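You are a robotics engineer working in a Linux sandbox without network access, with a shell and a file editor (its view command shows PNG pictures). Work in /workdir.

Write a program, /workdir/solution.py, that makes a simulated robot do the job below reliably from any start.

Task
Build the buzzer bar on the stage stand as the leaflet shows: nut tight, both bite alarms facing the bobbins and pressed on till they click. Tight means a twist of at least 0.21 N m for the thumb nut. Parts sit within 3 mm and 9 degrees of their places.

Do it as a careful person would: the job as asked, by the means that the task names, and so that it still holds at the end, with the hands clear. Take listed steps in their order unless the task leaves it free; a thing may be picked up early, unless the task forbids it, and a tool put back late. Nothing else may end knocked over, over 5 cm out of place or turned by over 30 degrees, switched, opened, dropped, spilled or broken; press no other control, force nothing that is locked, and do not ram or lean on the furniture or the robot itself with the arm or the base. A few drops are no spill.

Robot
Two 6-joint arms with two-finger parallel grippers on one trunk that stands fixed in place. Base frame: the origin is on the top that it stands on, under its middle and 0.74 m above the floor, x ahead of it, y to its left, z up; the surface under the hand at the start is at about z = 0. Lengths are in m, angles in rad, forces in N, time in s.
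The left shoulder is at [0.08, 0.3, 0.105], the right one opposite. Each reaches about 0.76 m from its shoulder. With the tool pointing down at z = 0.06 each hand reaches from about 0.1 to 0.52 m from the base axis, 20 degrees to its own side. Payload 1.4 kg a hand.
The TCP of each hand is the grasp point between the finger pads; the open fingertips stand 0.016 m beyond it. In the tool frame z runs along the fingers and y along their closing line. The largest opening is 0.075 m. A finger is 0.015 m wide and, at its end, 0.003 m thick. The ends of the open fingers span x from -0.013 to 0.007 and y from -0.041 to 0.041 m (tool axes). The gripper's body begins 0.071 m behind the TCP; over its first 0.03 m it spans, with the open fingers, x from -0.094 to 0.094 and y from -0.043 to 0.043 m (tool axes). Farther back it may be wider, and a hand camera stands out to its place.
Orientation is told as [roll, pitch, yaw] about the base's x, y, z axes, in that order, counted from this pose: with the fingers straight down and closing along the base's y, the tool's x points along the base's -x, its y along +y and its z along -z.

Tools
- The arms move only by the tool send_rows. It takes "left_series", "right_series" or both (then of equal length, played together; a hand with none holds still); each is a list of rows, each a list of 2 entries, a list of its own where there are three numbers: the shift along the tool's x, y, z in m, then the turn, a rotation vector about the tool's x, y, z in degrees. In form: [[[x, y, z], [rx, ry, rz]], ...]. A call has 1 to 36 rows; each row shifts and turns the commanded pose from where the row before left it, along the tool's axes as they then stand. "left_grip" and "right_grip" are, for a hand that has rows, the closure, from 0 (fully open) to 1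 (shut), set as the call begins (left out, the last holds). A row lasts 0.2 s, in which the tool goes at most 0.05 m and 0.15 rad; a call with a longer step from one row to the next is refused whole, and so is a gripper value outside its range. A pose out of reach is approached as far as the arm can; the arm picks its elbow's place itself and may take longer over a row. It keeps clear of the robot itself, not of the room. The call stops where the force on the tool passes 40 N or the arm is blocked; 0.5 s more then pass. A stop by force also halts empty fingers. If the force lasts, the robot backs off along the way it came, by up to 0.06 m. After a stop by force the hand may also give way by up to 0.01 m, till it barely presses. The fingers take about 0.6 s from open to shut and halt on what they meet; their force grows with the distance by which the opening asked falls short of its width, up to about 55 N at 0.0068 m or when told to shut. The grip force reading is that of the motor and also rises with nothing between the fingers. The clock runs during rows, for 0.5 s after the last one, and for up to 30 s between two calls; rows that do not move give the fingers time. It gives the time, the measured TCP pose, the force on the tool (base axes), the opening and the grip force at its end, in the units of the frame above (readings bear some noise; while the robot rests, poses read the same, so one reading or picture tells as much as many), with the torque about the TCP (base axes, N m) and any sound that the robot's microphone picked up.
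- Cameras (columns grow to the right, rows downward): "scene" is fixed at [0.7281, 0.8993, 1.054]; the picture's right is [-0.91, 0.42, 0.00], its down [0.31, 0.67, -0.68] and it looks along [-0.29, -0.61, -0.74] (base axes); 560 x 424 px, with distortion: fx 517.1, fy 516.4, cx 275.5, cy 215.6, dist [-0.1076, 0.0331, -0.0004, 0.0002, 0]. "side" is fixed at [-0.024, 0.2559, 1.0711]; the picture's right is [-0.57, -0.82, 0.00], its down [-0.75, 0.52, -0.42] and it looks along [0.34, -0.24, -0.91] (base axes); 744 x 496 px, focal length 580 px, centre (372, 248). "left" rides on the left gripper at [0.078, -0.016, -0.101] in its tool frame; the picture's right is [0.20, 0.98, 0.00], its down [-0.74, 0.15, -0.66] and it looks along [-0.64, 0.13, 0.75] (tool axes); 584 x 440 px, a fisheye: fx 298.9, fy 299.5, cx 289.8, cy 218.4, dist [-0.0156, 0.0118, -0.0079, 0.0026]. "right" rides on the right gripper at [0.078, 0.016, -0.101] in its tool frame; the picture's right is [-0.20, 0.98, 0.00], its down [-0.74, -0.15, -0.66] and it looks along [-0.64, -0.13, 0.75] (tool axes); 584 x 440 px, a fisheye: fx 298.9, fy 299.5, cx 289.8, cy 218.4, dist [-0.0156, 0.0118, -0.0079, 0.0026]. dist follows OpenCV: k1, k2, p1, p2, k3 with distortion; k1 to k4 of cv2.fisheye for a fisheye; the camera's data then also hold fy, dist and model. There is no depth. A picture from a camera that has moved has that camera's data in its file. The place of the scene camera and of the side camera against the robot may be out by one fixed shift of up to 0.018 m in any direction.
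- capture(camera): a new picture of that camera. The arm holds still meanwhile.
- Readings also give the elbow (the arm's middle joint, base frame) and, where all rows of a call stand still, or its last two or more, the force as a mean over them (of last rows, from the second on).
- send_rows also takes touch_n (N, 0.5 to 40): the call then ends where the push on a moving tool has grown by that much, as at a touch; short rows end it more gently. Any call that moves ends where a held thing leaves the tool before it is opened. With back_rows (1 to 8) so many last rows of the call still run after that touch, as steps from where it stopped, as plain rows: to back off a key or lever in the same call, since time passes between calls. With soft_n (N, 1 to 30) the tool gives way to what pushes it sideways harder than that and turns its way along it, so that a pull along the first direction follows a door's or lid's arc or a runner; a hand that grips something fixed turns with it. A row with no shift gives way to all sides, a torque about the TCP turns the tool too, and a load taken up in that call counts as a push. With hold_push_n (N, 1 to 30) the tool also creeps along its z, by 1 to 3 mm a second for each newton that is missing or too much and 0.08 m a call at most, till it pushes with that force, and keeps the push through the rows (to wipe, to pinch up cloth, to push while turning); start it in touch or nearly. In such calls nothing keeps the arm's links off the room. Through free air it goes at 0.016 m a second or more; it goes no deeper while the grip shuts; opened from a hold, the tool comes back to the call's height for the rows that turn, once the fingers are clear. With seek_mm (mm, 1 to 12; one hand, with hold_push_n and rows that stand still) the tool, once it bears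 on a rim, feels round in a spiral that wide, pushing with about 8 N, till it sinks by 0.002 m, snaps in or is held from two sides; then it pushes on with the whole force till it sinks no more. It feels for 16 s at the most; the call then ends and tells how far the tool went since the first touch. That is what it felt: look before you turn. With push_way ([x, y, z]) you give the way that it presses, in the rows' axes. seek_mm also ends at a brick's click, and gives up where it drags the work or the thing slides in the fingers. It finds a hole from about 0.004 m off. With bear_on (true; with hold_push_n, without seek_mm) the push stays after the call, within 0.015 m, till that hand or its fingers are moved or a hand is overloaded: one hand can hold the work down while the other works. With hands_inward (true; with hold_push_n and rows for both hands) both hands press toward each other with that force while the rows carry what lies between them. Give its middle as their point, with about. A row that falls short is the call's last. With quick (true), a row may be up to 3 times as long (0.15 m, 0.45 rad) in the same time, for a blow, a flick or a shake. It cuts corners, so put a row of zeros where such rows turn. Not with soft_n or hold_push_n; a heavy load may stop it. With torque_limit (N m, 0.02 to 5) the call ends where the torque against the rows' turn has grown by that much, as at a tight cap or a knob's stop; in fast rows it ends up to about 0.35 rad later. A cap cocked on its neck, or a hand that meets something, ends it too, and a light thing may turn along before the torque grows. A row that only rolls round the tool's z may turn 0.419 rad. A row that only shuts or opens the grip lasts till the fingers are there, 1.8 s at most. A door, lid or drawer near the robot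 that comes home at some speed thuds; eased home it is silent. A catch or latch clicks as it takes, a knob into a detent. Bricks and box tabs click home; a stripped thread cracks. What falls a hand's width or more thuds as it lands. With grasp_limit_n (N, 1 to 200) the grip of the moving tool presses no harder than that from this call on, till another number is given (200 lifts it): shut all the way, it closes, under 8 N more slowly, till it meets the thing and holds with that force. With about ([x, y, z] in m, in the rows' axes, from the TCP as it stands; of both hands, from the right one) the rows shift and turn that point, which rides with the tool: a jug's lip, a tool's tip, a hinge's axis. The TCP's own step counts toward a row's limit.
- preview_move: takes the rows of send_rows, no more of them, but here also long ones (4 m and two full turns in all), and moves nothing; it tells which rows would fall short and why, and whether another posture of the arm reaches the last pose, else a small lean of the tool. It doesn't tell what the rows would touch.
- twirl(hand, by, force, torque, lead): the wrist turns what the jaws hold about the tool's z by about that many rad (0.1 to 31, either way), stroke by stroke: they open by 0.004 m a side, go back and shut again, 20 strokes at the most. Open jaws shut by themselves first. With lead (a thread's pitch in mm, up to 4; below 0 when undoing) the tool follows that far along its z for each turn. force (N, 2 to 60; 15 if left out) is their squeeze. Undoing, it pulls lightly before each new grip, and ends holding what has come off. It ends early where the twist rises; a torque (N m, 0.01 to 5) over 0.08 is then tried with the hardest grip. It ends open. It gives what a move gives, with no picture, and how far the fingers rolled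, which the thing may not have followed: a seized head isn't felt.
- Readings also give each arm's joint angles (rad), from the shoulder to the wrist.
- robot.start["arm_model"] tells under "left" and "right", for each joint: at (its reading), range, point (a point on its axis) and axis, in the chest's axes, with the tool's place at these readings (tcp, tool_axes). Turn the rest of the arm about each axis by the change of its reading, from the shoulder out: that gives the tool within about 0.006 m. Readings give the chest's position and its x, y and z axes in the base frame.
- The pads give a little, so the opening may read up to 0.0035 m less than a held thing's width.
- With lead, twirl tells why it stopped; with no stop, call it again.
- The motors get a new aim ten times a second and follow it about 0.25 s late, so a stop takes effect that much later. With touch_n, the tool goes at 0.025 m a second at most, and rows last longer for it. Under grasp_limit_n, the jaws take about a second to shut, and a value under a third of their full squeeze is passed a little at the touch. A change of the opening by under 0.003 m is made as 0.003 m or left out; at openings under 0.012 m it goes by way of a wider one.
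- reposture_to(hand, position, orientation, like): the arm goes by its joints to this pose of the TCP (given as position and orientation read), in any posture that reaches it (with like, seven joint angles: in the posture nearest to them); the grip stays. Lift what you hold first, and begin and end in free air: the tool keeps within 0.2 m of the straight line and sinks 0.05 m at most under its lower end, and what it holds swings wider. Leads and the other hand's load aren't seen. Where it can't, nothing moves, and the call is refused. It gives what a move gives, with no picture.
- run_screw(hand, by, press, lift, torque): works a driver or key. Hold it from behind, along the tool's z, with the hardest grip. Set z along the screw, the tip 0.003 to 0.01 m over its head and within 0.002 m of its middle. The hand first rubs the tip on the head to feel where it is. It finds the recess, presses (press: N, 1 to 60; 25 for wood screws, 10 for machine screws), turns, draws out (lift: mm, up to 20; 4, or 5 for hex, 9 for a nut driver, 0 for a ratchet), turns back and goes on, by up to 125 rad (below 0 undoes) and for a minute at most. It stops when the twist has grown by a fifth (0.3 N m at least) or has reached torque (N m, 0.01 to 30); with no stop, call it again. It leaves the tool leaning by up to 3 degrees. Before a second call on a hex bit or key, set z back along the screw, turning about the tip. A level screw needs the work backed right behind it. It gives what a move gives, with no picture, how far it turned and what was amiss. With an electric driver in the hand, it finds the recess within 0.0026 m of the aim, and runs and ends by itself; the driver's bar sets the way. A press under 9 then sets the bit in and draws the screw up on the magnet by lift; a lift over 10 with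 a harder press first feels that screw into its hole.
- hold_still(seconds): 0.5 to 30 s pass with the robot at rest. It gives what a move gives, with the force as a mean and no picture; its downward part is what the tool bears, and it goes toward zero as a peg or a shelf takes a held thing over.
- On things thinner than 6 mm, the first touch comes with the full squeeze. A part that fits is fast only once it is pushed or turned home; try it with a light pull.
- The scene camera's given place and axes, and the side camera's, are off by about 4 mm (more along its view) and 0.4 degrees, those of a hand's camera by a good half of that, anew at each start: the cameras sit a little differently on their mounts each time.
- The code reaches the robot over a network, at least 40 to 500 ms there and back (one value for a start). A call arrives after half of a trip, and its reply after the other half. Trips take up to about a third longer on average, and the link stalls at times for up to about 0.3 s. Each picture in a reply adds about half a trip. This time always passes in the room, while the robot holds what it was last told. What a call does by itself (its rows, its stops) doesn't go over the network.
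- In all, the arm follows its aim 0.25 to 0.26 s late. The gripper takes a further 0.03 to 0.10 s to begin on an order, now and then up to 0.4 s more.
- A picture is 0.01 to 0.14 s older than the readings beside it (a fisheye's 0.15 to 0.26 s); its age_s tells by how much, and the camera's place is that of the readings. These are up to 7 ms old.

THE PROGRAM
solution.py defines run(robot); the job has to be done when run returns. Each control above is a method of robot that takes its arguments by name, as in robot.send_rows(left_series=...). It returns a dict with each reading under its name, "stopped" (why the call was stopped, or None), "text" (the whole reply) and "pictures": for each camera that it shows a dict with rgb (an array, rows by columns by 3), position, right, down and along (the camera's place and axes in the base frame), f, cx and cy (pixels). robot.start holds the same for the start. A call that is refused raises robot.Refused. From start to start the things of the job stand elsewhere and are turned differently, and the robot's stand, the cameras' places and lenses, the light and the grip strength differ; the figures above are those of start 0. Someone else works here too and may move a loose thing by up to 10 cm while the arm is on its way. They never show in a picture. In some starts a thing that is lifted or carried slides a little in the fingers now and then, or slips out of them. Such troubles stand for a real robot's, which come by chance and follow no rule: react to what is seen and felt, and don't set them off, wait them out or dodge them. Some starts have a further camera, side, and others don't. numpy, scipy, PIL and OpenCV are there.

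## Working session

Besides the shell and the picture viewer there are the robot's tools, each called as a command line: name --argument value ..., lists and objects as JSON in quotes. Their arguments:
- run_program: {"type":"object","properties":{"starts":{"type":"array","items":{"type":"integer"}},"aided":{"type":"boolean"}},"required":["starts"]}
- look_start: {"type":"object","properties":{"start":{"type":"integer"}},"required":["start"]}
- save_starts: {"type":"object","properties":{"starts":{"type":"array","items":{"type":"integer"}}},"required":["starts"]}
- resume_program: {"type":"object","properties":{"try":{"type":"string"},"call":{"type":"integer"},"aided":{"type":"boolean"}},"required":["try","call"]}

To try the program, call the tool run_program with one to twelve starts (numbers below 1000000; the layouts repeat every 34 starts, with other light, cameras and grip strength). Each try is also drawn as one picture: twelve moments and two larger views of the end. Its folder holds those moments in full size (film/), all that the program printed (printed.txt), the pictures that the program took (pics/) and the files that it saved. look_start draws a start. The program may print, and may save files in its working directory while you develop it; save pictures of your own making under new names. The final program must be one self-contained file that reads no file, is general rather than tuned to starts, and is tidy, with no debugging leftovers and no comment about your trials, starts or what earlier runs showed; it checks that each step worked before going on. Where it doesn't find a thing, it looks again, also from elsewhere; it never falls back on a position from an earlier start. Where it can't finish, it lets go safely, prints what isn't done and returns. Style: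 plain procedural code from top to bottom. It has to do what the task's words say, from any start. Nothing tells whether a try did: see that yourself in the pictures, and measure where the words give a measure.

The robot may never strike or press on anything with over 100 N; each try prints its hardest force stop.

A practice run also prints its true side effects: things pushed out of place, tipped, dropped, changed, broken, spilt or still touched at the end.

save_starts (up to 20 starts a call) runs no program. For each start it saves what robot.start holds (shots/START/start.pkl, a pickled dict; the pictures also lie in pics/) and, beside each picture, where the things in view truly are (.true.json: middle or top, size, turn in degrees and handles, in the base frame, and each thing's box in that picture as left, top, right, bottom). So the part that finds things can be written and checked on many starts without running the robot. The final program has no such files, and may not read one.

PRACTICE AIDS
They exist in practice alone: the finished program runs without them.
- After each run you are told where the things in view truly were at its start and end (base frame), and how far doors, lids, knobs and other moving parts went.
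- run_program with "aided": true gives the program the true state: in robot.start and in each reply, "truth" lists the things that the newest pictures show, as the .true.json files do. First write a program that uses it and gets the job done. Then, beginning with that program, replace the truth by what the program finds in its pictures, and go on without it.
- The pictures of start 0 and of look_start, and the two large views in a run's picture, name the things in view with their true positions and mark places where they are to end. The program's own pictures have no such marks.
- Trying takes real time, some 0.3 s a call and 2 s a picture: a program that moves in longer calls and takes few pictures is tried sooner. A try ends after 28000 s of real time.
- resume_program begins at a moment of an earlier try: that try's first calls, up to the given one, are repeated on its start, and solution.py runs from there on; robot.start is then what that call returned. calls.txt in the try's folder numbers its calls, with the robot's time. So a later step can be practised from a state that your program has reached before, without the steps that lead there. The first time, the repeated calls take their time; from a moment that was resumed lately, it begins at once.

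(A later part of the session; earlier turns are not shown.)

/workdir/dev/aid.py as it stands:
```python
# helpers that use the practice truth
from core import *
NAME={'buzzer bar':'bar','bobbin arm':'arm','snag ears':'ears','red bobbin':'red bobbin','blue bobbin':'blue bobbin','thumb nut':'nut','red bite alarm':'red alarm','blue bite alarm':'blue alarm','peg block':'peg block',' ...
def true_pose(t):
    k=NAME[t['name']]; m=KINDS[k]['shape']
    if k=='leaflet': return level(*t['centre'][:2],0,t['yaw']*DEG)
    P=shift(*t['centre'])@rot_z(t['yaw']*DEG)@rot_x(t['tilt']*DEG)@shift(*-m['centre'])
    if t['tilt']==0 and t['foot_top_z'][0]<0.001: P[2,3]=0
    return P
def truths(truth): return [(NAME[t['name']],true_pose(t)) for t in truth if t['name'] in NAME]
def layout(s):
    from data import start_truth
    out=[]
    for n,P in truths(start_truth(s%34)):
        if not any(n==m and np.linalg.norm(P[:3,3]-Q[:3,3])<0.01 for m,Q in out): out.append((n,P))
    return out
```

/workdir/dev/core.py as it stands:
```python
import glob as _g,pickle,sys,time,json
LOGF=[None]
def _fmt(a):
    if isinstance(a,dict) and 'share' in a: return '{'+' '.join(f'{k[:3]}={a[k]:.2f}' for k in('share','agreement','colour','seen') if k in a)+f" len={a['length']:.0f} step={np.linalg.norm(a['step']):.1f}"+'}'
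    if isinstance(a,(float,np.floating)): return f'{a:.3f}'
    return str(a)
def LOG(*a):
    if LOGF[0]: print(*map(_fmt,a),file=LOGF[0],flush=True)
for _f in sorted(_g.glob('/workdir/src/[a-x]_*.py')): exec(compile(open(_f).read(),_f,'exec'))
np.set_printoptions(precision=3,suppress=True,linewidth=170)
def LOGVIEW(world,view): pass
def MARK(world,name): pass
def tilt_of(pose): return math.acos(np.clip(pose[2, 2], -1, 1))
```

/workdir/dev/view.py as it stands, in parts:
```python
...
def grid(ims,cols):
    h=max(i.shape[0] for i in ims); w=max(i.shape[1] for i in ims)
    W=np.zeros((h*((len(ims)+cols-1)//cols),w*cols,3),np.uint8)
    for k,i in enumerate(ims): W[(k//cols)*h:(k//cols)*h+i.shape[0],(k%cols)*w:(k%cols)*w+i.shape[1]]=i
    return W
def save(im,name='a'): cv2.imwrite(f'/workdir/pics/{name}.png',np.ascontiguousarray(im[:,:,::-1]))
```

```bash
cd /workdir && grep -n 'leaflet' runs/020_start110/log.txt | cut -c1-170 | head -40; grep -c . runs/020_start110/log.txt; cat dev/harness.py dev/cu.py
```

```text
2:hint leaflet [ 0.534 -0.119 -2.594] [0. 0. 1.] 1.527 {sha=0.97 agr=0.96 col=0.00 see=0.47 len=363 step=2.0}
21:hint leaflet [ 0.515 -0.077 -2.584] [0. 0. 1.] 1.661 {sha=0.96 agr=0.96 col=0.00 see=0.47 len=363 step=1.0}
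302:hint leaflet [ 0.819 -0.059 -2.204] [0. 0. 1.] 1.238 {sha=0.81 agr=0.57 col=0.00 see=0.80 len=370 step=4.2}
376:hint leaflet [ 0.487 -0.103 -2.458] [0. 0. 1.] 1.343 {sha=0.94 agr=0.93 col=0.00 see=0.61 len=462 step=1.5}
421
# dev only: logging, checkpoints, comparison with the truth
import sys,os; sys.path.insert(0,'/workdir/dev')
import core
from core import *
from aid import truths,NAME
class Counted:
    def __init__(s,robot,n=0): s.r=robot; s.n=n; s.start=robot.start; s.Refused=robot.Refused; s.truth=None
    def __getattr__(s,k):
        f=getattr(s.r,k)
        def g(**a):
            s.n+=1; r=f(**a); s.truth=r.get('truth') or s.truth
            new={k:v for k,v in r.items() if not k.startswith(('left','right','chest')) and k not in('t','text','stopped','pictures','truth','taken') and not k.startswith('stopped')}
            if new: LOG('EXTRA',s.n,new)
            return r
        return g
LAST={}
def logview(world,view):
    arm=view['arm']; C=camera_of(arm); os.makedirs('views',exist_ok=True); R=world['robot']
    S=[(t['name'],pose_of(world,t),t['sure'],t['last']==world['looks']) for t in world['things'] if t['pose'] is not None]
    pic=dict(view['picture']); pic['rgb']=cv2.imencode('.png',pic['rgb'])[1]
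    pickle.dump(dict(pic=pic,C=C,things=S,truth=R.truth,n=R.n,t=world['reply'].get('t'),hand=arm['hand'],tool=tool_of(arm),opening=arm['opening']),open(f"views/{world['looks']:03d}.pkl",'wb'))
    if R.truth:
        for t in world['things']:
            if t['seat'] and t['last']==world['looks'] and t is [x['part'] for x in world['steps'] if x['part']['seat']][-1]:
                c=[x for x in R.truth if NAME.get(x['name'])==t['name']]
                if c:
                    x=min(c,key=lambda x:np.linalg.norm(x['centre']-t['pose'][:3,3])); LOG('   ON',t['name'],x['centre'],x['yaw'],x['tilt'],x['foot_top_z'],'est z',t['pose'][2,3]*1000)
    if R.truth and arm['load']:
        t=arm['load']; T=truths(R.truth); P=pose_of(world,t)
        ref=[x for x in named(world,'bar') if x is not t and x['seat']]
        c=[Q for n,Q in T if n==t['name']]
        if c:
            mid=[t['shape']['centre']]; Q=min(c,key=lambda Q:np.linalg.norm(Q[:3,3]-P[:3,3])); d=carry(P,mid)[0]-carry(Q,mid)[0]
            B=[Q for n,Q in T if n=='bar']; m=[KINDS['bar']['shape']['centre']]
            e=d-(carry(ref[0]['pose'],m)[0]-carry(B[0],m)[0]) if ref and B else d*np.nan
            LOG('   TRUTH',t['name'],'abs',d*1e3,'rel',e*1e3,'tilt',round(tilt_of(P)/DEG,1),round(tilt_of(Q)/DEG,1),'dyaw',round(wrap(yaw_of(P)-yaw_of(Q))/DEG,1))
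def mark(world,name):
    R=world['robot']; os.makedirs('marks',exist_ok=True); LOG('MARK',name,R.n,world['reply'].get('t'))
    strip=lambda t:{k:t.pop(k) for k in list(t) if k in('shape','rests') or isinstance(k,tuple)}
    kept=[strip(t) for t in world['things']+[world['probe']]]
    pickle.dump(dict(world,robot=None,reply={k:v for k,v in world['reply'].items() if k!='pictures'}),open(f'marks/{R.n}.pkl','wb'))
    for t,k in zip(world['things']+[world['probe']],kept): t.update(k)
core.LOGVIEW=logview; core.MARK=mark
def begin(robot):
    LOGF[0]=open('log.txt','w'); return new_world(Counted(robot))
def load(robot,folder,n):
    LOGF[0]=open('log.txt','w'); world=pickle.load(open(f'/workdir/runs/{folder}/marks/{n}.pkl','rb')); world['robot']=Counted(robot,n)
    for t in world['things']+[world['probe']]: t.update(KINDS[t['name']])
    return world
def job(world,upto=99):
    if 'steps' not in world:
        LOG('READY',get_ready(world)); world['steps']=assign_parts(world); mark(world,'ready')
    if not world.get('cleared'):
        clear_site(world,world['steps']); world['cleared']=True
    for k,step in enumerate(world['steps'][:upto]):
        if step['part']['seat']: continue
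        mark(world,f'step {k} {step["part"]["name"]}')
        if not do_step(world,step,world['steps']): print('failed',k); LOG('FAILED',k); return
    mark(world,'end')
import faulthandler
def watchdog(seconds): faulthandler.dump_traceback_later(seconds,exit=True)
_begin,_load=begin,load
def begin(robot,seconds=2700): watchdog(seconds); return _begin(robot)
def load(robot,folder,n,seconds=1800): watchdog(seconds); return _load(robot,folder,n)
import glob
def marks(run): return sorted(int(os.path.basename(f)[:-4]) for f in glob.glob(f'/workdir/runs/{run}/marks/*.pkl'))
def getw(run,n):
    world=pickle.load(open(f'/workdir/runs/{run}/marks/{n}.pkl','rb')); world.setdefault('leniency',0)
    for t in world['things']+[world['probe']]: t.update(KINDS[t['name']]); t.setdefault('fallen',False); t.setdefault('hint',None)
    return world
# close-ups: cu.py run name view... [-h half] [-n px] [-p plain]
import sys; sys.path.insert(0,'/workdir/dev')
from harness import *
import view as V, hand0
def getv(run,n):
    d=pickle.load(open(f'/workdir/runs/{run}/views/{int(n):03d}.pkl','rb')); d['pic']['rgb']=cv2.imdecode(d['pic']['rgb'],1); return d
def closeups(run,name,n,half=None,px=400,near=None):
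    d=getv(run,n); p=d['pic']; Ci=inv(d['C'])
    T=[(nm,Ci@P) for nm,P,_,_ in d['things']]
    at=d['tool'][:3,3] if near is None else np.array(near)
    P=min((P for nm,P,_,_ in d['things'] if nm==name),key=lambda P:np.linalg.norm(P[:3,3]-at)); sh=KINDS[name]['shape']
    im,warp=hand0.closeup(p,carry(Ci@P,[sh['centre']])[0],half or sh['size']*1.3,px,up=d['C'][2,:3])
    plain=im.copy(); H=[(s,Ci@Q) for s,Q in hand_bodies(d['hand'],d['tool'],d['opening'])]
    for nm,Q in T:
        if nm!='leaflet': hand0.draw(im,p,KINDS[nm]['shape'],Q,[(KINDS[m]['shape'],R) for m,R in T if R is not Q],warp,(0,255,0) if nm==name else (255,0,255))
    cv2.putText(plain,str(n),(4,14),0,0.5,(255,255,0))
    return plain,im
if __name__=='__main__':
    a=sys.argv[1:]; o={}
    while a[-2:-1] and a[-2].startswith('-'): o[a[-2]]=float(a[-1]); a=a[:-2]
    R=[closeups(a[0],a[1],n,o.get('-h'),int(o.get('-n',400))) for n in a[2:]]
    V.save(V.grid([r[0] for r in R]+[r[1] for r in R],len(R)))
```

View /workdir/runs/020_start110/film.png

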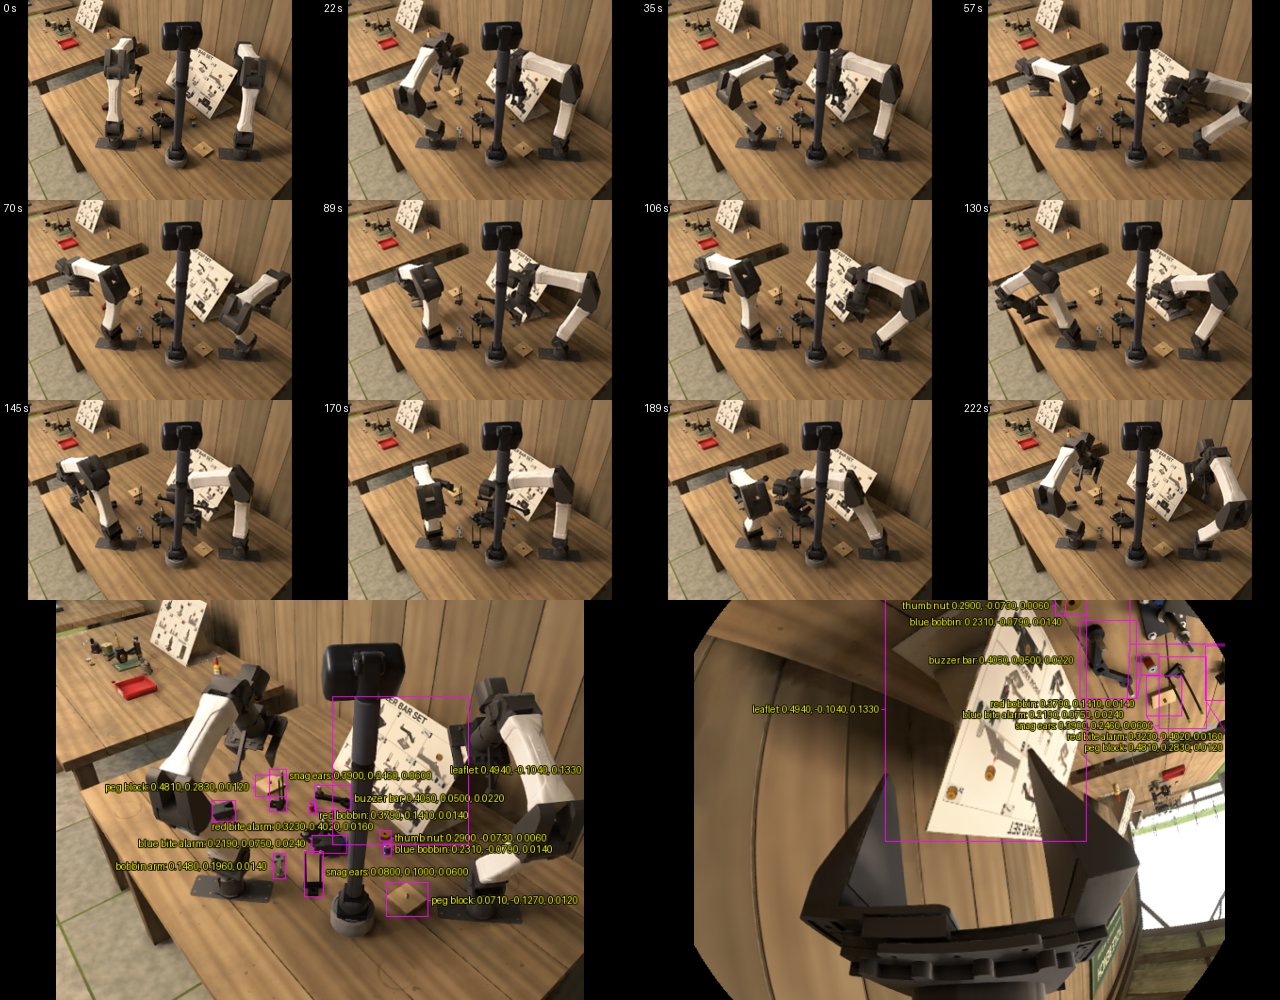

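```bash
cd /workdir && cat src/f_motion.py src/g_look.py
```

```text
# ---------------------------------------------------------------- keeping clear

FAR = 0.05
WIDE = 0.02
PARKED = np.array([0.25, -0.5, 1.65, 1.4, 0.0, 0.0])


def hulls(bodies):
    """The hulls of (shape, pose, padding) triples, gathered in one frame."""
    corners, walls, pads = [], [], []
    for shape, pose, pad in bodies:
        corners.append(carry(pose, shape["corners"]))
        walls.append((shape["walls"] * [1, 1, 1, -1]) @ inv(pose))
        pads.append(np.full(len(shape["radius"]), pad))
    return dict(corners=np.vstack(corners), walls=np.vstack(walls), pads=np.concatenate(pads))


def joined(*scenes):
    return {key: np.concatenate([scene[key] for scene in scenes]) for key in scenes[0]}


def gaps(shape, poses, scene):
    """For each pose of a shape, a lower bound on its distance from the hulls of a scene, up to FAR."""
    walls, least = scene["walls"], np.full(len(poses), FAR)
    middles = carry(poses, shape["middle"]).astype(np.float32)
    heights = (middles.reshape(-1, 3) @ walls[:, k, :3].T.astype(np.float32) + walls[:, k, 3].astype(np.float32)
               for k in range(6))
    apart = functools.reduce(np.maximum, heights).reshape(len(poses), -1, len(walls))
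    which, own, other = np.nonzero(apart < shape["radius"][:, None] + scene["pads"] + FAR)
    planes = walls[other] @ poses[which]
    first = (planes[..., :3] @ shape["corners"][own].transpose(0, 2, 1)).min(2) + planes[..., 3]
    planes = (shape["walls"][own] * [1, 1, 1, -1]) @ inv(poses)[which]
    second = (planes[..., :3] @ scene["corners"][other].transpose(0, 2, 1)).min(2) + planes[..., 3]
    np.minimum.at(least, which, np.maximum(first.max(1), second.max(1)) - scene["pads"][other])
    return least


def heights(shape, poses):
    return (poses[:, 2, :3] @ shape["points"].T).min(1) + poses[:, 2, 3]


OWN_ARM = hulls([(LINKS[1], np.eye(4), 0.01), (LINKS[0], np.eye(4), 0.01)])
UNSEEN = {"leaflet": model([block("table", 330, 900, -700, 600, 0, 270, edges=False)]),
          "ears": model([block("table", 0, 900, -700, 700, 0, 120, edges=False)])}


def scene_for(world, arm, without=(), other_arm=True, more=()):
    """All that an arm has to keep clear of, with room left for the tall things that are not found yet.
    The other arm counts as it stands, or else only with what it cannot move out of the way."""
    bodies = [(shape, pose, 0.0) for shape, pose in fixtures(world)] + list(more)
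    for thing in world["things"]:
        if thing["pose"] is None:
            bodies += [(UNSEEN[thing["name"]], np.eye(4), 0.0)] if thing["name"] in UNSEEN else []
        elif thing["name"] == "leaflet":
            bodies += [(shape, thing["pose"], 0.008) for shape in (thing["shape"], WALL)]
        elif thing["holder"] != arm["hand"] and not any(thing is other for other in without):
            bodies.append((thing["shape"], pose_of(world, thing), 0.0))
    if other_arm:
        return hulls(bodies + [(shape, pose, 0.025) for shape, pose in arm_bodies(partner(world, arm))])
    return hulls(bodies + [(SHOULDER, mount_of(partner(world, arm)), 0.0)])


def room(arm, q, scene, opening=None, load=None, floor=0.002):
    """How much room is left round the arm, and round a (shape, pose) that it carries, at joint readings (n, 6).
    For the fingers and the load, the table counts as lying lower by the floor."""
    bodies = arm_bodies(arm, q, opening)
    upper_arm, tool = inv(bodies[1][1]), bodies[-1][1]
    least = [gaps(shape, poses, scene) - 0.008 for shape, poses in bodies[2:5]]
    for shape, poses in bodies[5:] + ([(load[0], tool @ load[1])] if load else []):
        least += [gaps(shape, poses, scene), heights(shape, poses) + floor, gaps(shape, upper_arm @ poses, OWN_ARM)]
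    outward = (inv(bodies[0][1]) @ bodies[4][1])[:, 0, 3]
    return np.min(least + [heights(*bodies[3]), heights(*bodies[7]), outward - 0.05], axis=0)


def load_of(arm):
    return (arm["load"]["shape"], arm["load"]["pose"]) if arm["load"] else None


def hand_points(arm, q):
    return carry(tool_at(arm["hand"], q), [[0, 0, 0.02], [0.09, 0, -0.1], [-0.1, 0, -0.07]])


def travel(arm, q):
    """How far the hand has swept at each of a row of joint readings."""
    return np.r_[0, np.cumsum(np.linalg.norm(np.diff(hand_points(arm, q), axis=0), axis=2).max(1))]


def through(arm, corners):
    """Joint readings at small steps along straight lines through the corners."""
    legs = [np.linspace(a, b, 2 + int(travel(arm, np.linspace(a, b, 6))[-1] / 0.012))[1:] for a, b in zip(corners, corners[1:])]
    return np.vstack([corners[0]] + legs)


def waypoints(world, arm, starts, wild):
    """For each of some joint readings, others with the hand raised, drawn back or tucked in, the more at random the wilder."""
    rng, count, tools = world["rng"], len(starts), tool_at(arm["hand"], starts)
    ways = unit(UP - rng.uniform(0, 1.5, (count, 1)) * tools[:, :3, 2]) + rng.normal(size=(count, 3)) * 0.5 * wild
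    tools[:, :3, 3] += ways * rng.uniform(0.02, 0.12 + 0.2 * wild, (count, 1))
    q = joints_for(arm["hand"], tools)[0]
    q[::2, 1:] += (PARKED + [0, -0.1, -0.2, 0, 0, 0] - q[::2])[:, 1:] * rng.uniform(0.3, 1, (count // 2, 1)) * (wild > 0)
    q += rng.normal(size=(count, 6)) * [0.5, 0.2, 0.2, 0.2, 0.3, 0.5] * wild * rng.uniform(size=(count, 1))
    return np.clip(q, JOINT_LOW + 0.05, JOINT_HIGH - 0.05)


def route(world, arm, goal, scene, opening):
    """A free way through the joints' space, grown from both ends; None if none is found.
    Away from its ends it keeps a wide berth, and a narrower one only where nothing else is found."""
    rng, ends = world["rng"], np.array([arm["q"], goal])
    spare = room(arm, ends, scene, opening, load_of(arm))

    def passable(legs, care):
        ways = [through(arm, leg) for leg in legs]
        q = np.vstack(ways)
        away = np.linalg.norm(hand_points(arm, q)[:, None] - hand_points(arm, ends), axis=-1).max(-1)
        needed = np.minimum((spare + 0.2 * np.maximum(away - 0.02, 0)).min(1) - 0.002, WIDE)
        free = room(arm, q, scene, opening, load_of(arm)) >= np.minimum(needed, care * needed)
        return np.minimum.reduceat(free, np.cumsum([0] + [len(way) for way in ways[:-1]]))

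    trees, tried = ([[ends[0]]], [[ends[1]]]), set()
    for stage in range(14):
        care = min(1.0, 1.3 - stage / 14)
        pairs = [pair for pair in itertools.product(*(range(len(tree)) for tree in trees)) if pair not in tried]
        paths = {(a, b): np.array(trees[0][a] + trees[1][b][::-1]) for a, b in pairs}
        pairs.sort(key=lambda pair: np.abs(np.diff(paths[pair], axis=0)).max(1).sum() * rng.uniform(1, 1 + stage / 4))
        tried.update(pairs[:40])
        free = passable([np.array([trees[0][a][-1], trees[1][b][-1]]) for a, b in pairs[:40]], care) if pairs else []
        if any(free):
            return through(arm, paths[pairs[np.argmax(free)]])
        for tree in trees:
            stems = [tree[k] for k in rng.integers(len(tree), size=12)]
            tips = waypoints(world, arm, np.array([stem[-1] for stem in stems]), min(stage / 4, 1))
            free = passable([np.array([stem[-1], tip]) for stem, tip in zip(stems, tips)], care)
            tree += [stem + [tip] for stem, tip, good in zip(stems, tips, free) if good]
    return None


# ---------------------------------------------------------------- moving

STILL = [[0, 0, 0], [0, 0, 0]]


def take_reply(world, reply):
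    world["reply"] = reply
    world["clicked"] |= any(word in str(reply.get("heard")) for word in ("snap", "click"))
    for hand, arm in world["arms"].items():
        note_pose(world, arm, read_pose(reply, hand))
        arm["opening"] = reply[hand + "_grip_width"]
    return reply


def halted(reply):
    return bool(reply["stopped"]) or any("out of reach" in key for key in reply)


def send(world, arm, aims, opening=None, rest=1, **more):
    """Commands the tool through these poses, as they are read. Tells whether it went all the way."""
    rows = []
    for aim in aims:
        step = to_step(inv(arm["aim"]) @ aim)
        for left in range(1 + int(max(np.linalg.norm(step[:3]) / 0.049, np.linalg.norm(step[3:]) / 0.147)), 0, -1):
            step = to_step(inv(arm["aim"]) @ aim) / left
            rows.append([np.round(step[:3], 4).tolist(), np.round(step[3:] / DEG, 1).tolist()])
            arm["aim"] = arm["aim"] @ from_step(np.r_[rows[-1][0], np.radians(rows[-1][1])])
    rows += [STILL] * rest
    if opening is not None:
        more[arm["hand"] + "_grip"] = float(np.clip(1 - opening / OPEN, 0, 1))
    for first in range(0, len(rows), 36):
        reply = take_reply(world, world["robot"].send_rows(**{arm["hand"] + "_series": rows[first:first + 36]}, **more))
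        if halted(reply):
            arm.update(aim=arm["read"], offset=np.zeros(6))
            LOG("HALT", reply["stopped"], [reply[key] for key in reply if "out of reach" in key], reply[arm["hand"] + "_ft_force"])
            return False
    return True


def follow(world, arm, way, left, opening=None):
    """Sends a way in rows that are the shorter, the less room there is."""
    tools = tool_at(arm["hand"], way)
    turns = Rotation.from_matrix((inv(tools[:-1]) @ tools[1:])[:, :3, :3]).magnitude()
    shares = np.max([np.linalg.norm(np.diff(tools[:, :3, 3], axis=0), axis=1) / 0.047, turns / 0.14,
                     np.diff(travel(arm, way)) / (0.014 + np.maximum(left[1:], 0))], axis=0)
    time = np.r_[0, np.cumsum(shares)]
    ticks = np.linspace(0, time[-1], 2 + int(time[-1]))[1:]
    q = np.stack([np.interp(ticks, time, column) for column in way.T], -1)
    arm["offset"] = np.zeros(6)
    return send(world, arm, tool_at(arm["hand"], q), opening, rest=2)


def go(world, arm, goal, opening=None):
    """Moves an arm to joint readings through free air. It sets its opening at the start or, if that is cramped, at the end."""
    scene = scene_for(world, arm)
    if opening is not None and room(arm, arm["q"][None], scene, opening)[0] < 0.004:
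        return go(world, arm, goal) and send(world, arm, [], opening)
    way = route(world, arm, goal, scene, opening)
    LOG("go", arm["hand"], None if way is None else travel(arm, way)[-1])
    return way is not None and follow(world, arm, way, room(arm, way, scene, opening, load_of(arm)), opening)


def glide(world, arm, tool, trim=0.0, pace=0.005, rest=1, **more):
    """Moves the tool straight to a true pose. The trim is the share of the present gap between command and reading
    that the command makes up for from now on."""
    arm["offset"] = arm["offset"] + trim * (to_step(inv(arm["read"]) @ arm["aim"]) - arm["offset"])
    q = np.clip(joints_to(arm, tool)[0], JOINT_LOW + 0.005, JOINT_HIGH - 0.005)
    step = to_step(inv(arm["aim"]) @ tool_at(arm["hand"], q) @ from_step(arm["offset"]))
    count = 1 + int(max(np.linalg.norm(step[:3]), 0.06 * np.linalg.norm(step[3:])) / pace)
    return send(world, arm, [arm["aim"] @ from_step(step * (k + 1) / count) for k in range(count)], rest=rest, **more)


# ---------------------------------------------------------------- choosing where to look from

CELLS = np.array([(x, y, 0.01) for x in np.arange(0, 0.75, 0.035) for y in np.arange(-0.56, 0.65, 0.035)])


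def robot_bodies(world):
    return fixtures(world) + [body for arm in world["arms"].values() for body in arm_bodies(arm)]


def view_from(world, arm, picture):
    """Prepares a hand camera's picture that was taken where the arm now stands."""
    note_pose(world, arm, camera_pose(picture) @ inv(arm["mount"]))
    camera = camera_of(arm)
    view = make_view(picture, camera, robot_bodies(world))
    view.update(arm=arm, twist=arm_twist(world, arm, camera_of))
    return view


def snap(world, arm):
    return view_from(world, arm, world["robot"].capture(camera=arm["hand"])["pictures"][arm["hand"]])


def sight_mask(world, arm):
    """Where in its pictures a hand camera sees past its own open fingers."""
    if "mask" not in arm:
        picture = world["robot"].start["pictures"][arm["hand"]]
        free = make_view(picture, arm["mount"], hand_bodies(arm["hand"], np.eye(4), OPEN))["free"]
        arm.update(picture=picture, mask=cv2.erode(np.float32(free > 1), np.ones((25, 25))))
    return arm["picture"], arm["mask"]


def sharpness(world, arm, cameras, points, enough, slope=0.65):
    """How well each camera pose shows each point, from 0 to 1; nearer than a distance or steeper than a slope adds nothing."""
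    picture, mask = sight_mask(world, arm)
    at = carry(inv(cameras), points).astype(np.float32)
    distance = np.linalg.norm(at, axis=-1)
    steep = np.clip((cameras[:, None, 2, 3] - points[:, 2]) / distance / slope, 0, 1)
    return sample(mask, project(picture, at)) * np.minimum(enough / distance, 1) ** 2 * steep


def blockers_for(world, arm):
    """The bodies that can stand in the way of an arm's camera, besides its own."""
    bodies = [(t["shape"], pose_of(world, t)) for t in world["things"] if t["pose"] is not None and not t["holder"]]
    return bodies + arm_bodies(partner(world, arm)) + fixtures(world)


def unhidden(world, arm, camera, points):
    """Which of the points no other thing hides from a camera."""
    toward = points - camera[:3, 3]
    return cast(blockers_for(world, arm), camera[:3, 3], unit(toward))[0] > np.linalg.norm(toward, axis=1) - 0.05


def viewpoints(world, arm, points, worth, distances, count=1500):
    """Random joint readings from which a hand camera sees some of the points."""
    rng = world["rng"]
    picture, mask = sight_mask(world, arm)
    targets = points[rng.choice(len(points), count, p=worth / worth.sum())]
    toward = targets - arm_base(arm["hand"])
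    tools = (rot_z(np.arctan2(toward[:, 1], toward[:, 0])) @ rot_y(math.pi - rng.uniform(-0.2, 1.0, count))
             @ rot_x(rng.normal(0, 0.35, count)) @ rot_z(rng.uniform(-2, 2, count)))
    cameras = tools @ lens_of(arm)
    pixels = np.argwhere(mask[:, 120:-120] > 0)[:, ::-1] + [120.0, 0]
    rays = rays_of(picture, pixels[rng.integers(len(pixels), size=count)]) * rng.uniform(*distances, (count, 1))
    tools[:, :3, 3] = targets - np.einsum("nij,nj->ni", cameras[:, :3, :3], rays) - cameras[:, :3, 3]
    q, margin = joints_to(arm, tools)
    return q[margin > 0.08]


def go_look(world, arms, points, gain, distances):
    """Takes one of the arms to where it sees best. The gain tells what a view of the points, as sharp as given, is worth."""
    offers = []
    for arm in arms:
        q = viewpoints(world, arm, points, gain(np.ones(len(points))) + 1e-9, distances)
        if len(q):
            cameras = frames_of(arm, q)[6] @ lens_of(arm)
            sharp = sharpness(world, arm, cameras, points, distances[0])
            effort = 1 + 0.1 * np.abs(q - arm["q"]).max(1)
            best = np.argsort(-gain(sharp).sum(1) / effort)[:200]
            best = best[room(arm, q[best], scene_for(world, arm), OPEN) > WIDE][:8]
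            offers += [(gain(sharp[k] * unhidden(world, arm, cameras[k], points)).sum() / effort[k], arm, q[k]) for k in best]
    for worth, arm, q in sorted(offers, key=lambda offer: -offer[0])[:4]:
        if worth > 0 and go(world, arm, q, OPEN):
            return arm
    return None


def rise(world, arm):
    """Lifts a hand straight up from where it stands at the start, and draws it in high above the things."""
    tool = tool_at(arm["hand"], arm["q"])
    swing = rot_z(arm["q"][0])
    lean = [shift(*tool[:3, 3] + UP * up) @ swing @ rot_y(-pitch) @ inv(swing) @ shift(*-tool[:3, 3]) @ tool
            for up, pitch in ((0.03, 0.08), (0.07, 0.25), (0.13, 0.45))]
    corners = [arm["q"], *joints_for(arm["hand"], np.array(lean))[0]]
    corners += [np.r_[arm["q"][0], PARKED[1:]], parked(arm)]
    way = through(arm, corners)
    return follow(world, arm, way, np.full(len(way), 0.03), OPEN)


def parked(arm):
    return PARKED * [-SIDE[arm["hand"]], 1, 1, 1, 1, 1]


def scene_beside(world, arm, tools):
    """All that the other arm has to keep clear of while this one goes to some tool poses."""
    bodies = [(shape, pose, 0.01) for q in joints_to(arm, np.array(tools))[0] for shape, pose in arm_bodies(arm, q)]
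    return joined(scene_for(world, partner(world, arm), other_arm=False), hulls(bodies))


def make_way(world, arm, tools):
    """Parks the other arm where it leaves room for this one at some tool poses."""
    other = partner(world, arm)
    spots = np.array([np.r_[swing * SIDE[other["hand"]], PARKED[1:]] for swing in (0.7, 1.1, 0.3, 1.5, -0.1, -0.5)])
    spare = room(other, spots, scene_beside(world, arm, tools))
    for k in np.argsort(0.002 * np.abs(spots[:, 0] - other["q"][0]) - np.minimum(spare, 0.04))[:4]:
        if np.abs(spots[k] - other["q"]).max() < 0.06 or go(world, other, spots[k]):
            return True
    return False


def watch(world, arm, tools):
    """Takes the other arm to where it sees this one's load from the side, and leaves room for it at some tool poses."""
    other, thing, rng = partner(world, arm), arm["load"], world["rng"]
    pose, edges, scene = pose_of(world, thing), thing["shape"]["at"], scene_beside(world, arm, tools)
    points = carry(pose, edges[np.linspace(0, len(edges) - 1, 24).astype(int)])
    bodies = blockers_for(world, other)
    q = np.vstack([other["q"], viewpoints(world, other, points, np.ones(len(points)), (0.17, 0.45), 4000)])
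    for scale in (0.0, 0.3, 0.2, 0.1):
        q = np.vstack([q] + [q + rng.normal(size=q.shape) * scale for _ in range(30 if scale else 0)])
        q = q[np.minimum(q - JOINT_LOW, JOINT_HIGH - q).min(1) > 0.08]
        q = q[room(other, q, scene, OPEN) > 0.025]
        if not len(q):
            return False
        cameras = frames_of(other, q)[6] @ lens_of(other)
        eyes = cameras[:, :3, 3]
        free = np.array([cast(bodies, point, unit(eyes - point))[0] > np.linalg.norm(eyes - point, axis=1) for point in points]).T
        across = np.cross(unit(pose[:3, 3] - eyes), unit(pose[:3, 3] - camera_of(arm)[:3, 3]))
        worth = (sharpness(world, other, cameras, points, 0.18, 0.3) * free).mean(1) * free.mean(1) * (across ** 2).sum(1)
        best = np.argsort(-worth / (1 + 0.2 * np.abs(q - other["q"]).max(1)))[:30]
        q, worth = q[best], worth[best]
    LOG("watch", worth[0], free[best[0]].mean(), np.linalg.norm(across[best[0]]), np.linalg.norm(eyes[best[0]] - pose[:3, 3]))
    return any(worth[k] > 0.04 and go(world, other, q[k], OPEN) for k in range(0, len(q), 14))
```

```bash
cd /workdir && cat src/j_grips.py; sed -n 95,150p src/c_models.py
```

```text
# ---------------------------------------------------------------- ways to hold the things

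def grips(point, width, yaws, pitches, effort, seats=True, depth=3, askew=((0, 0),)):
    """Tool poses in a thing's frame that pinch it at a point (mm), from above or pitched about the closing line,
    which lies along y at yaw 0. The point lies at a depth past the TCP, or as deep as the table lets it.
    Askew grips are off the square by turns about the tool's x and z. Grips that don't seat only bring a thing nearer."""
    found = []
    for yaw, pitch, (lean, twist) in itertools.product(*(np.array(angles) * DEG for angles in (yaws, pitches, askew))):
        sin, cos = math.sin(pitch), math.cos(pitch)
        low = 16 - (point[2] - 1.2 - 5.3 * abs(sin)) / cos if cos > 0.3 else 0
        pad = shift(-5 * sin * MM * (low > depth), 0, -max(low, depth) * MM)
        found.append(dict(pose=level(*np.array(point) * MM, yaw) @ rot_y(-pitch) @ DOWN @ rot_x(lean) @ rot_z(twist) @ pad,
                          width=width * MM * (1 + 0.4 * math.hypot(lean, twist)), seats=seats, askew=math.hypot(lean, twist),
                          effort=effort + (1.0 if low > depth else 0.6) * sin ** 2 + 6 * math.hypot(lean, twist)))
    return found


def all_grips():
    leaning, steep, round_about, across = range(-45, 46, 5), range(-114, 115, 6), range(-140, 141, 7), (90, 270)
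    bar = grips((0, 0, 6.4), 28.6, (0, 180), leaning, 0)
    for s in (-1, 1):
        bar += grips((85 * s, -30, 30), 9.8, across, leaning[::2], 1.5, False)
        bar += grips((40 * s, -12.4, 6.4), 12.8, (-27.7 * s, 180 - 27.7 * s), leaning[::2], 0.5, False)
    arm = grips((0, 0, 3.4), 25.6, across, leaning, 0) + grips((0, -30, 3.4), 9.4, across, leaning[::2], 0.5, False)
    arm += grips((0, -58, 3.4), 18.8, [y + a for y in across for a in (-45, -22, 0, 22, 45)], leaning[::2], 0.8, False)
    arm += [grip for x in (-13, 13) for grip in grips((x, 0, 3.4), 25.6, (0, 180), leaning[::2], 2.0, False)]
    ears = [grip for z in (40, 65, 90) for grip in grips((0, 24, z), 41.2, across, range(-56, 57, 7), z / 200)]
    for s in (-1, 1):
        ears += grips((18 * s, 24, 80), 5.2, (0, 180), range(-56, 57, 14), 1.5, False)
        ears += [grip for z in (45, 85) for grip in grips((18 * s, 24, z), 5.2, (0, 180), steep, 2.5, False, 9)]
    ears += [grip for z in (25, 65, 88) for grip in grips((0, 24, z), 41.2, across, steep, 1.5, False, 12)]
    ears += grips((0, -2, 3.4), 25.4, across, steep, 1.5, False, 10) + grips((0, 21, 3.4), 47, across, steep, 1.5, False, 10)
    alarm = [grip for z in (28, 40, 52) for grip in grips((0, 0, z), 41.4, across, round_about, abs(z - 40) / 100)]
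    alarm += [grip for z in (24, 40, 56) for grip in grips((0, 6, z), 41.4, across, round_about[::2], 0.5, False, 10)]
    alarm += grips((0, 2, 7), 21.4, across, round_about[::2], 1.2, False, 10)
    alarm += grips((0, 5, 40), 41.4, across, range(-135, 136, 15), 0.3, False, 10,
                   [(a * k, b * k) for a in (-12, 0, 12) for b in (-12, 0, 12) for k in (1, 1.8) if a or b])
    alarm += grips((0, 0, 26), 27.4, (0, 180), round_about, 1.5, False, 8) + grips((0, 0, 57), 27.4, (0, 180), round_about, 2.0, False, 10)
    bobbin = grips((0, 0, 17), 19.2, (0,), round_about, 0) + grips((0, 0, 15), 19.2, (0,), range(-90, 91, 4), 0.5, depth=11)
    return {"bar": bar, "arm": arm, "ears": ears, "nut": grips((0, 0, 6.5), 29.4, (0,), leaning, 0),
            "red alarm": alarm, "blue alarm": alarm, "red bobbin": bobbin, "blue bobbin": bobbin}


GRIPS = all_grips()
STAND_OFF = 0.04
LIFT = 0.02
REGRIP = 1.2
SITE = model([block("table", -125, 125, -115, 45, 0, 100, edges=False)])
SLACKS = (0.022, 0.014, 0.009)


def rests_for(world, thing):
    """The ways in which a thing may be put down. One that has fallen over may be left lying for a while."""
    rest = rest_of(thing, pose_of(world, thing))[0]
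    return [*range(thing["steady"]), *({rest, thing["usual"]} if rest >= thing["usual"] else ())]


def backed(tools, distance):
    """Tool poses drawn back from a grip, half along the fingers and half upward."""
    out = tools.copy()
    out[..., :3, 3] += distance * unit(UP - tools[..., :3, 2])
    return out


def lifted(poses, height):
    return shift(0, 0, height) @ poses


def strains(arm, thing, choice, poses, rise):
    """How hard it is for an arm to hold a thing, to lift it by so much and to draw back empty:
    for each of some poses that differ only in place and yaw, for each of their twins, and for each of a choice of grips."""
    tools = twins(thing, poses)[:, :, None] @ np.array([grip["pose"] for grip in choice])
    first, costs = tools[0].reshape(-1, 4, 4), np.full(tools.shape[:3], np.inf)
    lowest = np.min([heights(FINGERS[1], first), heights(PALMS[arm["hand"]], first) - 0.008], axis=0)
    open_to = np.broadcast_to((lowest > -0.001).reshape(tools.shape[1:3]), costs.shape)
    tools = tools[open_to]
    margin = np.min([joints_to(arm, at)[1] for at in (tools, backed(tools, STAND_OFF), lifted(tools, rise))], axis=0)
    costs[open_to] = np.where(margin > 0.05, 0.03 / np.maximum(margin - 0.02, 0.01), np.inf)
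    return costs


def elbow_room(arm, others, thing, pose, grip, rise):
    """The room round a hand that takes or leaves a thing at a pose, and the opening that leaves the most.
    What lies just under the fingertips only has to stay untouched."""
    tool = pose @ grip["pose"]
    around = joined(others, hulls([(thing["shape"], lifted(pose, 0.005), -0.005)]))
    empty = joints_to(arm, np.array([tool] + [backed(lifted(tool, 0.005), d) for d in np.linspace(0, STAND_OFF, 4)]))[0]
    full = joints_to(arm, np.array([tool, lifted(tool, 0.005), lifted(tool, rise / 2), lifted(tool, rise)]))[0]

    def least(q, scene, opening):
        spare = room(arm, q, scene, opening, floor=np.r_[0.001, [FAR] * (len(q) - 1)])
        return spare[1:].min() if spare[0] > (-0.002 if thing["holder"] else 0.0003) else -1

    best = (-1, OPEN)
    for slack in SLACKS:
        if slack / 2 + 0.004 > best[0]:
            best = max(best, (min(least(empty, around, grip["width"] + slack), slack / 2 + 0.004), grip["width"] + slack))
    return best[0] > 0 and min(best[0], least(full, others, grip["width"])), best[1]


def setbacks(arm, thing, tools):
    """A cost for tool poses like those in which an arm has failed with a thing."""
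    costs = np.zeros(len(tools))
    for hand, failed in thing["failures"]:
        between = inv(failed) @ tools
        alike = (np.linalg.norm(between[:, :3, 3], axis=1) < 0.03) & (np.trace(between, axis1=1, axis2=2) > 3.85)
        costs += 0.7 * alike * (hand == arm["hand"])
    return costs


def holds(world, thing, pose, rise, seating=False, more=()):
    """For each arm and grip, or for those that hold it now, the best way to hold a thing at a pose or at one of its twins."""
    found, arms, choice = [], list(world["arms"].values()), GRIPS[thing["name"]]
    if thing["holder"]:
        arms = [world["arms"][thing["holder"]]]
        choice = [dict(arms[0]["grip"], pose=inv(thing["pose"]), effort=0)]
    for arm in arms:
        others = scene_for(world, arm, [thing], other_arm=False, more=more)
        for grip, costs in zip(choice, strains(arm, thing, choice, pose[None], rise)[0].T):
            costs = costs + setbacks(arm, thing, twins(thing, pose) @ grip["pose"])
            best = dict(cost=np.inf, arm=arm, grip=grip)
            for k in np.argsort(costs)[:12]:
                if costs[k] < best["cost"] - 0.25 and (grip["seats"] or not seating):
                    spare, opening = elbow_room(arm, others, thing, twins(thing, pose)[k], grip, rise)
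                    cost = costs[k] + 0.002 / (spare - 0.001) - 0.14 if spare > 0.002 else np.inf
                    if cost < best["cost"]:
                        best.update(cost=cost, pose=twins(thing, pose)[k], opening=opening)
            found.append(best)
    return found


def costs_of(found):
    return np.array([hold["cost"] + hold["grip"]["effort"] / 2 for hold in found])


def free_places(world, thing, rest):
    """Random poses in which a thing would rest on the table near the stand, as clear of all else as can be had."""
    rng, stand, count = world["rng"], named(world, "stand")[0]["pose"], 1500 if thing["turns"] == 1 else 300 + 300 * rest
    poses = rot_z(rng.uniform(-math.pi, math.pi, count))
    spots = np.c_[rng.uniform(-0.4, 0.4, count), rng.uniform(-0.3, 0.12, count), np.zeros(count)]
    poses[:, :2, 3] = carry(stand, spots)[:, :2]
    poses = poses[(poses[:, 0, 3] > 0.1) & (np.abs(poses[:, 1, 3]) < 0.42)] @ thing["rests"][rest]
    spare = gaps(thing["shape"], poses, scene_for(world, world["arms"]["left"], [thing], False, [(SITE, stand, 0.0)]))
    return poses[spare >= min(0.03, np.percentile(spare, 94))]


def plan_for(world, thing, goal, rise, aside=False):
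    """The next move on a thing's way to its seat: straight there, or to a place where it can be gripped anew.
    Gives how to take it, how to leave it, and whether that is at the seat."""
    takes, leaves = holds(world, thing, thing["pose"], LIFT), holds(world, thing, goal, rise, True)
    before, after = costs_of(takes), costs_of(leaves)
    if aside:
        after = np.minimum(after, 5)
    k = np.argmin(before + after)
    bound = np.inf if aside else before[k] + after[k]
    best = (takes[k], leaves[k], True) if bound < np.inf else None
    if bound < REGRIP + 0.8:
        return best
    places = [free_places(world, thing, rest) for rest in rests_for(world, thing)]
    there = np.vstack([np.hstack([strains(arm, thing, GRIPS[thing["name"]], poses, LIFT).min(1) for arm in world["arms"].values()])
                       for poses in places]) + [hold["grip"]["effort"] / 2 for hold in takes]
    holding = after
    for _ in range(3):
        onward = (there + holding).min(1) + REGRIP
        holding = np.minimum(after, (there + onward[:, None]).min(0))
    totals, places = (there + before).min(1) + onward, np.vstack(places)
    for p in np.argsort(totals)[:8]:
        if totals[p] < bound - 0.3:
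            drops = holds(world, thing, places[p], LIFT)
            first, second = before + costs_of(drops), holding + costs_of(drops)
            k = np.argmin(first)
            if first[k] + second.min() + REGRIP < bound:
                bound, best = first[k] + second.min() + REGRIP, (takes[k], drops[k], False)
    return best


FINGERS = {side: model(finger_solids(FINGER_CUTS, side)) for side in (-1, 1)}
OPEN_TIPS = model(finger_solids(TIP_CUTS, -1, 37.8) + finger_solids(TIP_CUTS, 1, 37.8))
PALMS = {hand: model(palm_solids(hand)) for hand in HANDS}
LINKS = [model([block("hand", *size, edges=False) for size in sizes]) for sizes in (
    [(-35, 55, -45, 45, -50, 35)],
    [(-30, 30, -33, 33, -20, 215), (-34, 34, -45, 45, 215, 298)],
    [(-90, 30, -33, 33, -32, 40), (-88, -32, -30, 30, 40, 190), (-92, -28, -40, 40, 190, 278)],
    [(-90, 30, -33, 33, 20, 106)],
    [(-36, 36, -32, 32, -32, 20)])]
TRUNK = model(pillar(55, 0, 48) + pillar(46, 48, 112) + [rod("hand", 0, 0, 112, 900, 60, edges=False)])
MOUNT = model([block("hand", -46, 46, -48, 48, 0, 66, edges=False), block("hand", -54, 56, -106, 106, 0, 6, edges=False)])
SHOULDER = model(pillar(60, 55, 305))


def hand_bodies(hand, tool, opening):
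    return [(FINGERS[side], tool @ shift(0, side * opening / 2, 0)) for side in (-1, 1)] + [(PALMS[hand], tool)]


# ---------------------------------------------------------------- the set as the leaflet shows it

def lying(shape, tilt):
    """The pose in which a shape, tilted like this, rests on the table."""
    return shift(0, 0, -carry(tilt, shape["points"])[:, 2].min()) @ tilt


def kind(solids, clear, tilts=(), steady=1, toppled=(), turns=1, spacing=1.5 * MM, slack=(0.0, 0.0, 0.006)):
    """A sort of thing: its shape, the share of its edges that shows in a clear sight of it, the ways it usually lies,
    how many of them need no prop, the ways it lies after a fall (degrees about x, then y), how many turns about z
    leave it the same, and by what shift, turn and share of its distance a fit of it may be out."""
    shape = model(solids, spacing)
    rests = [lying(shape, rot_y(y * DEG) @ rot_x(x * DEG)) for x, y in (*tilts, *toppled)]
    return dict(shape=shape, clear=clear, steady=steady, usual=1 + len(tilts), rests=[np.eye(4)] + rests,
                turns=turns, slack=slack)


ALARM_TILTS = ((81, 0), (97, 0), (68, 0))
ALARM_FALLS = ((-90, 0), (0, 90), (0, -90), (180, 0))
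EARS_FALLS = ((-91, 0), (106, 0), (97, 68), (97, -68), (180, 89), (180, -89))
KINDS = {
    "leaflet": kind(leaflet_solids(), 0.88, spacing=8 * MM),
    "stand": kind(stand_solids(), 0.73, turns=2),
    "bar": kind(bar_solids(), 0.7),
    "ears": kind(ears_solids(), 0.84, toppled=EARS_FALLS),
    "red alarm": kind(alarm_solids("red"), 0.73, ALARM_TILTS, 2, ALARM_FALLS),
    "blue alarm": kind(alarm_solids("blue"), 0.73, ALARM_TILTS, 2, ALARM_FALLS),
    "peg block": kind(peg_solids(), 0.68, turns=4, slack=(4 * MM, 4 * DEG, 0.02)),
    "nut": kind(nut_solids(), 0.85, toppled=[(90, 0)], turns=24, slack=(0.0, 0.0, 0.012)),
    "red bobbin": kind(bobbin_solids("red"), 0.7, toppled=[(90, 0)], turns=24, slack=(0.0, DEG, 0.018)),
    "blue bobbin": kind(bobbin_solids("blue"), 0.7, toppled=[(90, 0)], turns=24, slack=(0.0, DEG, 0.018)),
    "arm": kind(arm_solids(), 0.57, slack=(0.2 * MM, 0.7 * DEG, 0.025)),
}
PAIRS = ("peg block", "ears", "arm")
```

```bash
cd /workdir && ls runs/020_start110/film; cat dev/view.py | head -30; python3 - <<'E'
import sys; sys.path.insert(0,'dev')
from cu import *
import glob
F=sorted(glob.glob('/workdir/runs/020_start110/film/*'))
ims=[cv2.imread(f)[:,:,::-1] for f in F]
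print(ims[0].shape)
h,w=ims[0].shape[:2]
V.save(V.grid([np.ascontiguousarray(i[int(h*.15):int(h*.7),int(w*.55):]) for i in ims[:12]],6))
E
```

```text
00_0s.png
01_22s.png
02_35s.png
03_57s.png
04_70s.png
05_89s.png
06_106s.png
07_130s.png
08_145s.png
09_170s.png
10_189s.png
11_222s.png
import numpy as np, cv2, json, pickle
def load(p):
    d=json.load(open(p.replace('.png','.json'))); d['rgb']=cv2.imread(p)[:,:,::-1].copy(); return d
def camT(p):
    M=np.eye(4); u,_,v=np.linalg.svd(np.c_[p['right'],p['down'],p['along']]); M[:3,:3]=u@v; M[:3,3]=p['position']; return M
def projc(p,X):
    x,y,z=X[...,0],X[...,1],X[...,2]
    m=p.get('model'); k=p.get('dist'); fy=p.get('fy',p['f'])
    if m=='fisheye':
        r=np.hypot(x,y)+1e-12; t=np.arctan2(r,z); t2=t*t
        s=t*(1+t2*(k[0]+t2*(k[1]+t2*(k[2]+t2*k[3]))))/r
        a,b=x*s,y*s
    else:
        a,b=x/z,y/z
        if m:
            r2=a*a+b*b; s=1+r2*(k[0]+r2*(k[1]+r2*k[4]))
            a,b=a*s+2*k[2]*a*b+k[3]*(r2+2*a*a), b*s+k[2]*(r2+2*b*b)+2*k[3]*a*b
    return np.stack([p['f']*a+p['cx'],fy*b+p['cy']],-1)
def proj(p,X,C=None):
    C=camT(p) if C is None else C
    return projc(p,(np.asarray(X,float)-C[:3,3])@C[:3,:3])
def look(p,at,half=0.06,n=500,up=(0,0,1),C=None,gamma=1.0):
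    C=camT(p) if C is None else C
    at=np.array(at,float); a=at-C[:3,3]; a/=np.linalg.norm(a)
    r=np.cross(a,up); r/=np.linalg.norm(r); d=np.cross(a,r)
    g=np.linspace(-half,half,n); X=at+g[None,:,None]*r+g[:,None,None]*d
    uv=proj(p,X,C).astype(np.float32)
    im=cv2.remap(p['rgb'],uv[...,0],uv[...,1],cv2.INTER_CUBIC)
    return (255*(im/255.)**gamma).astype(np.uint8)
def grid(ims,cols):
(400, 640, 3)
```

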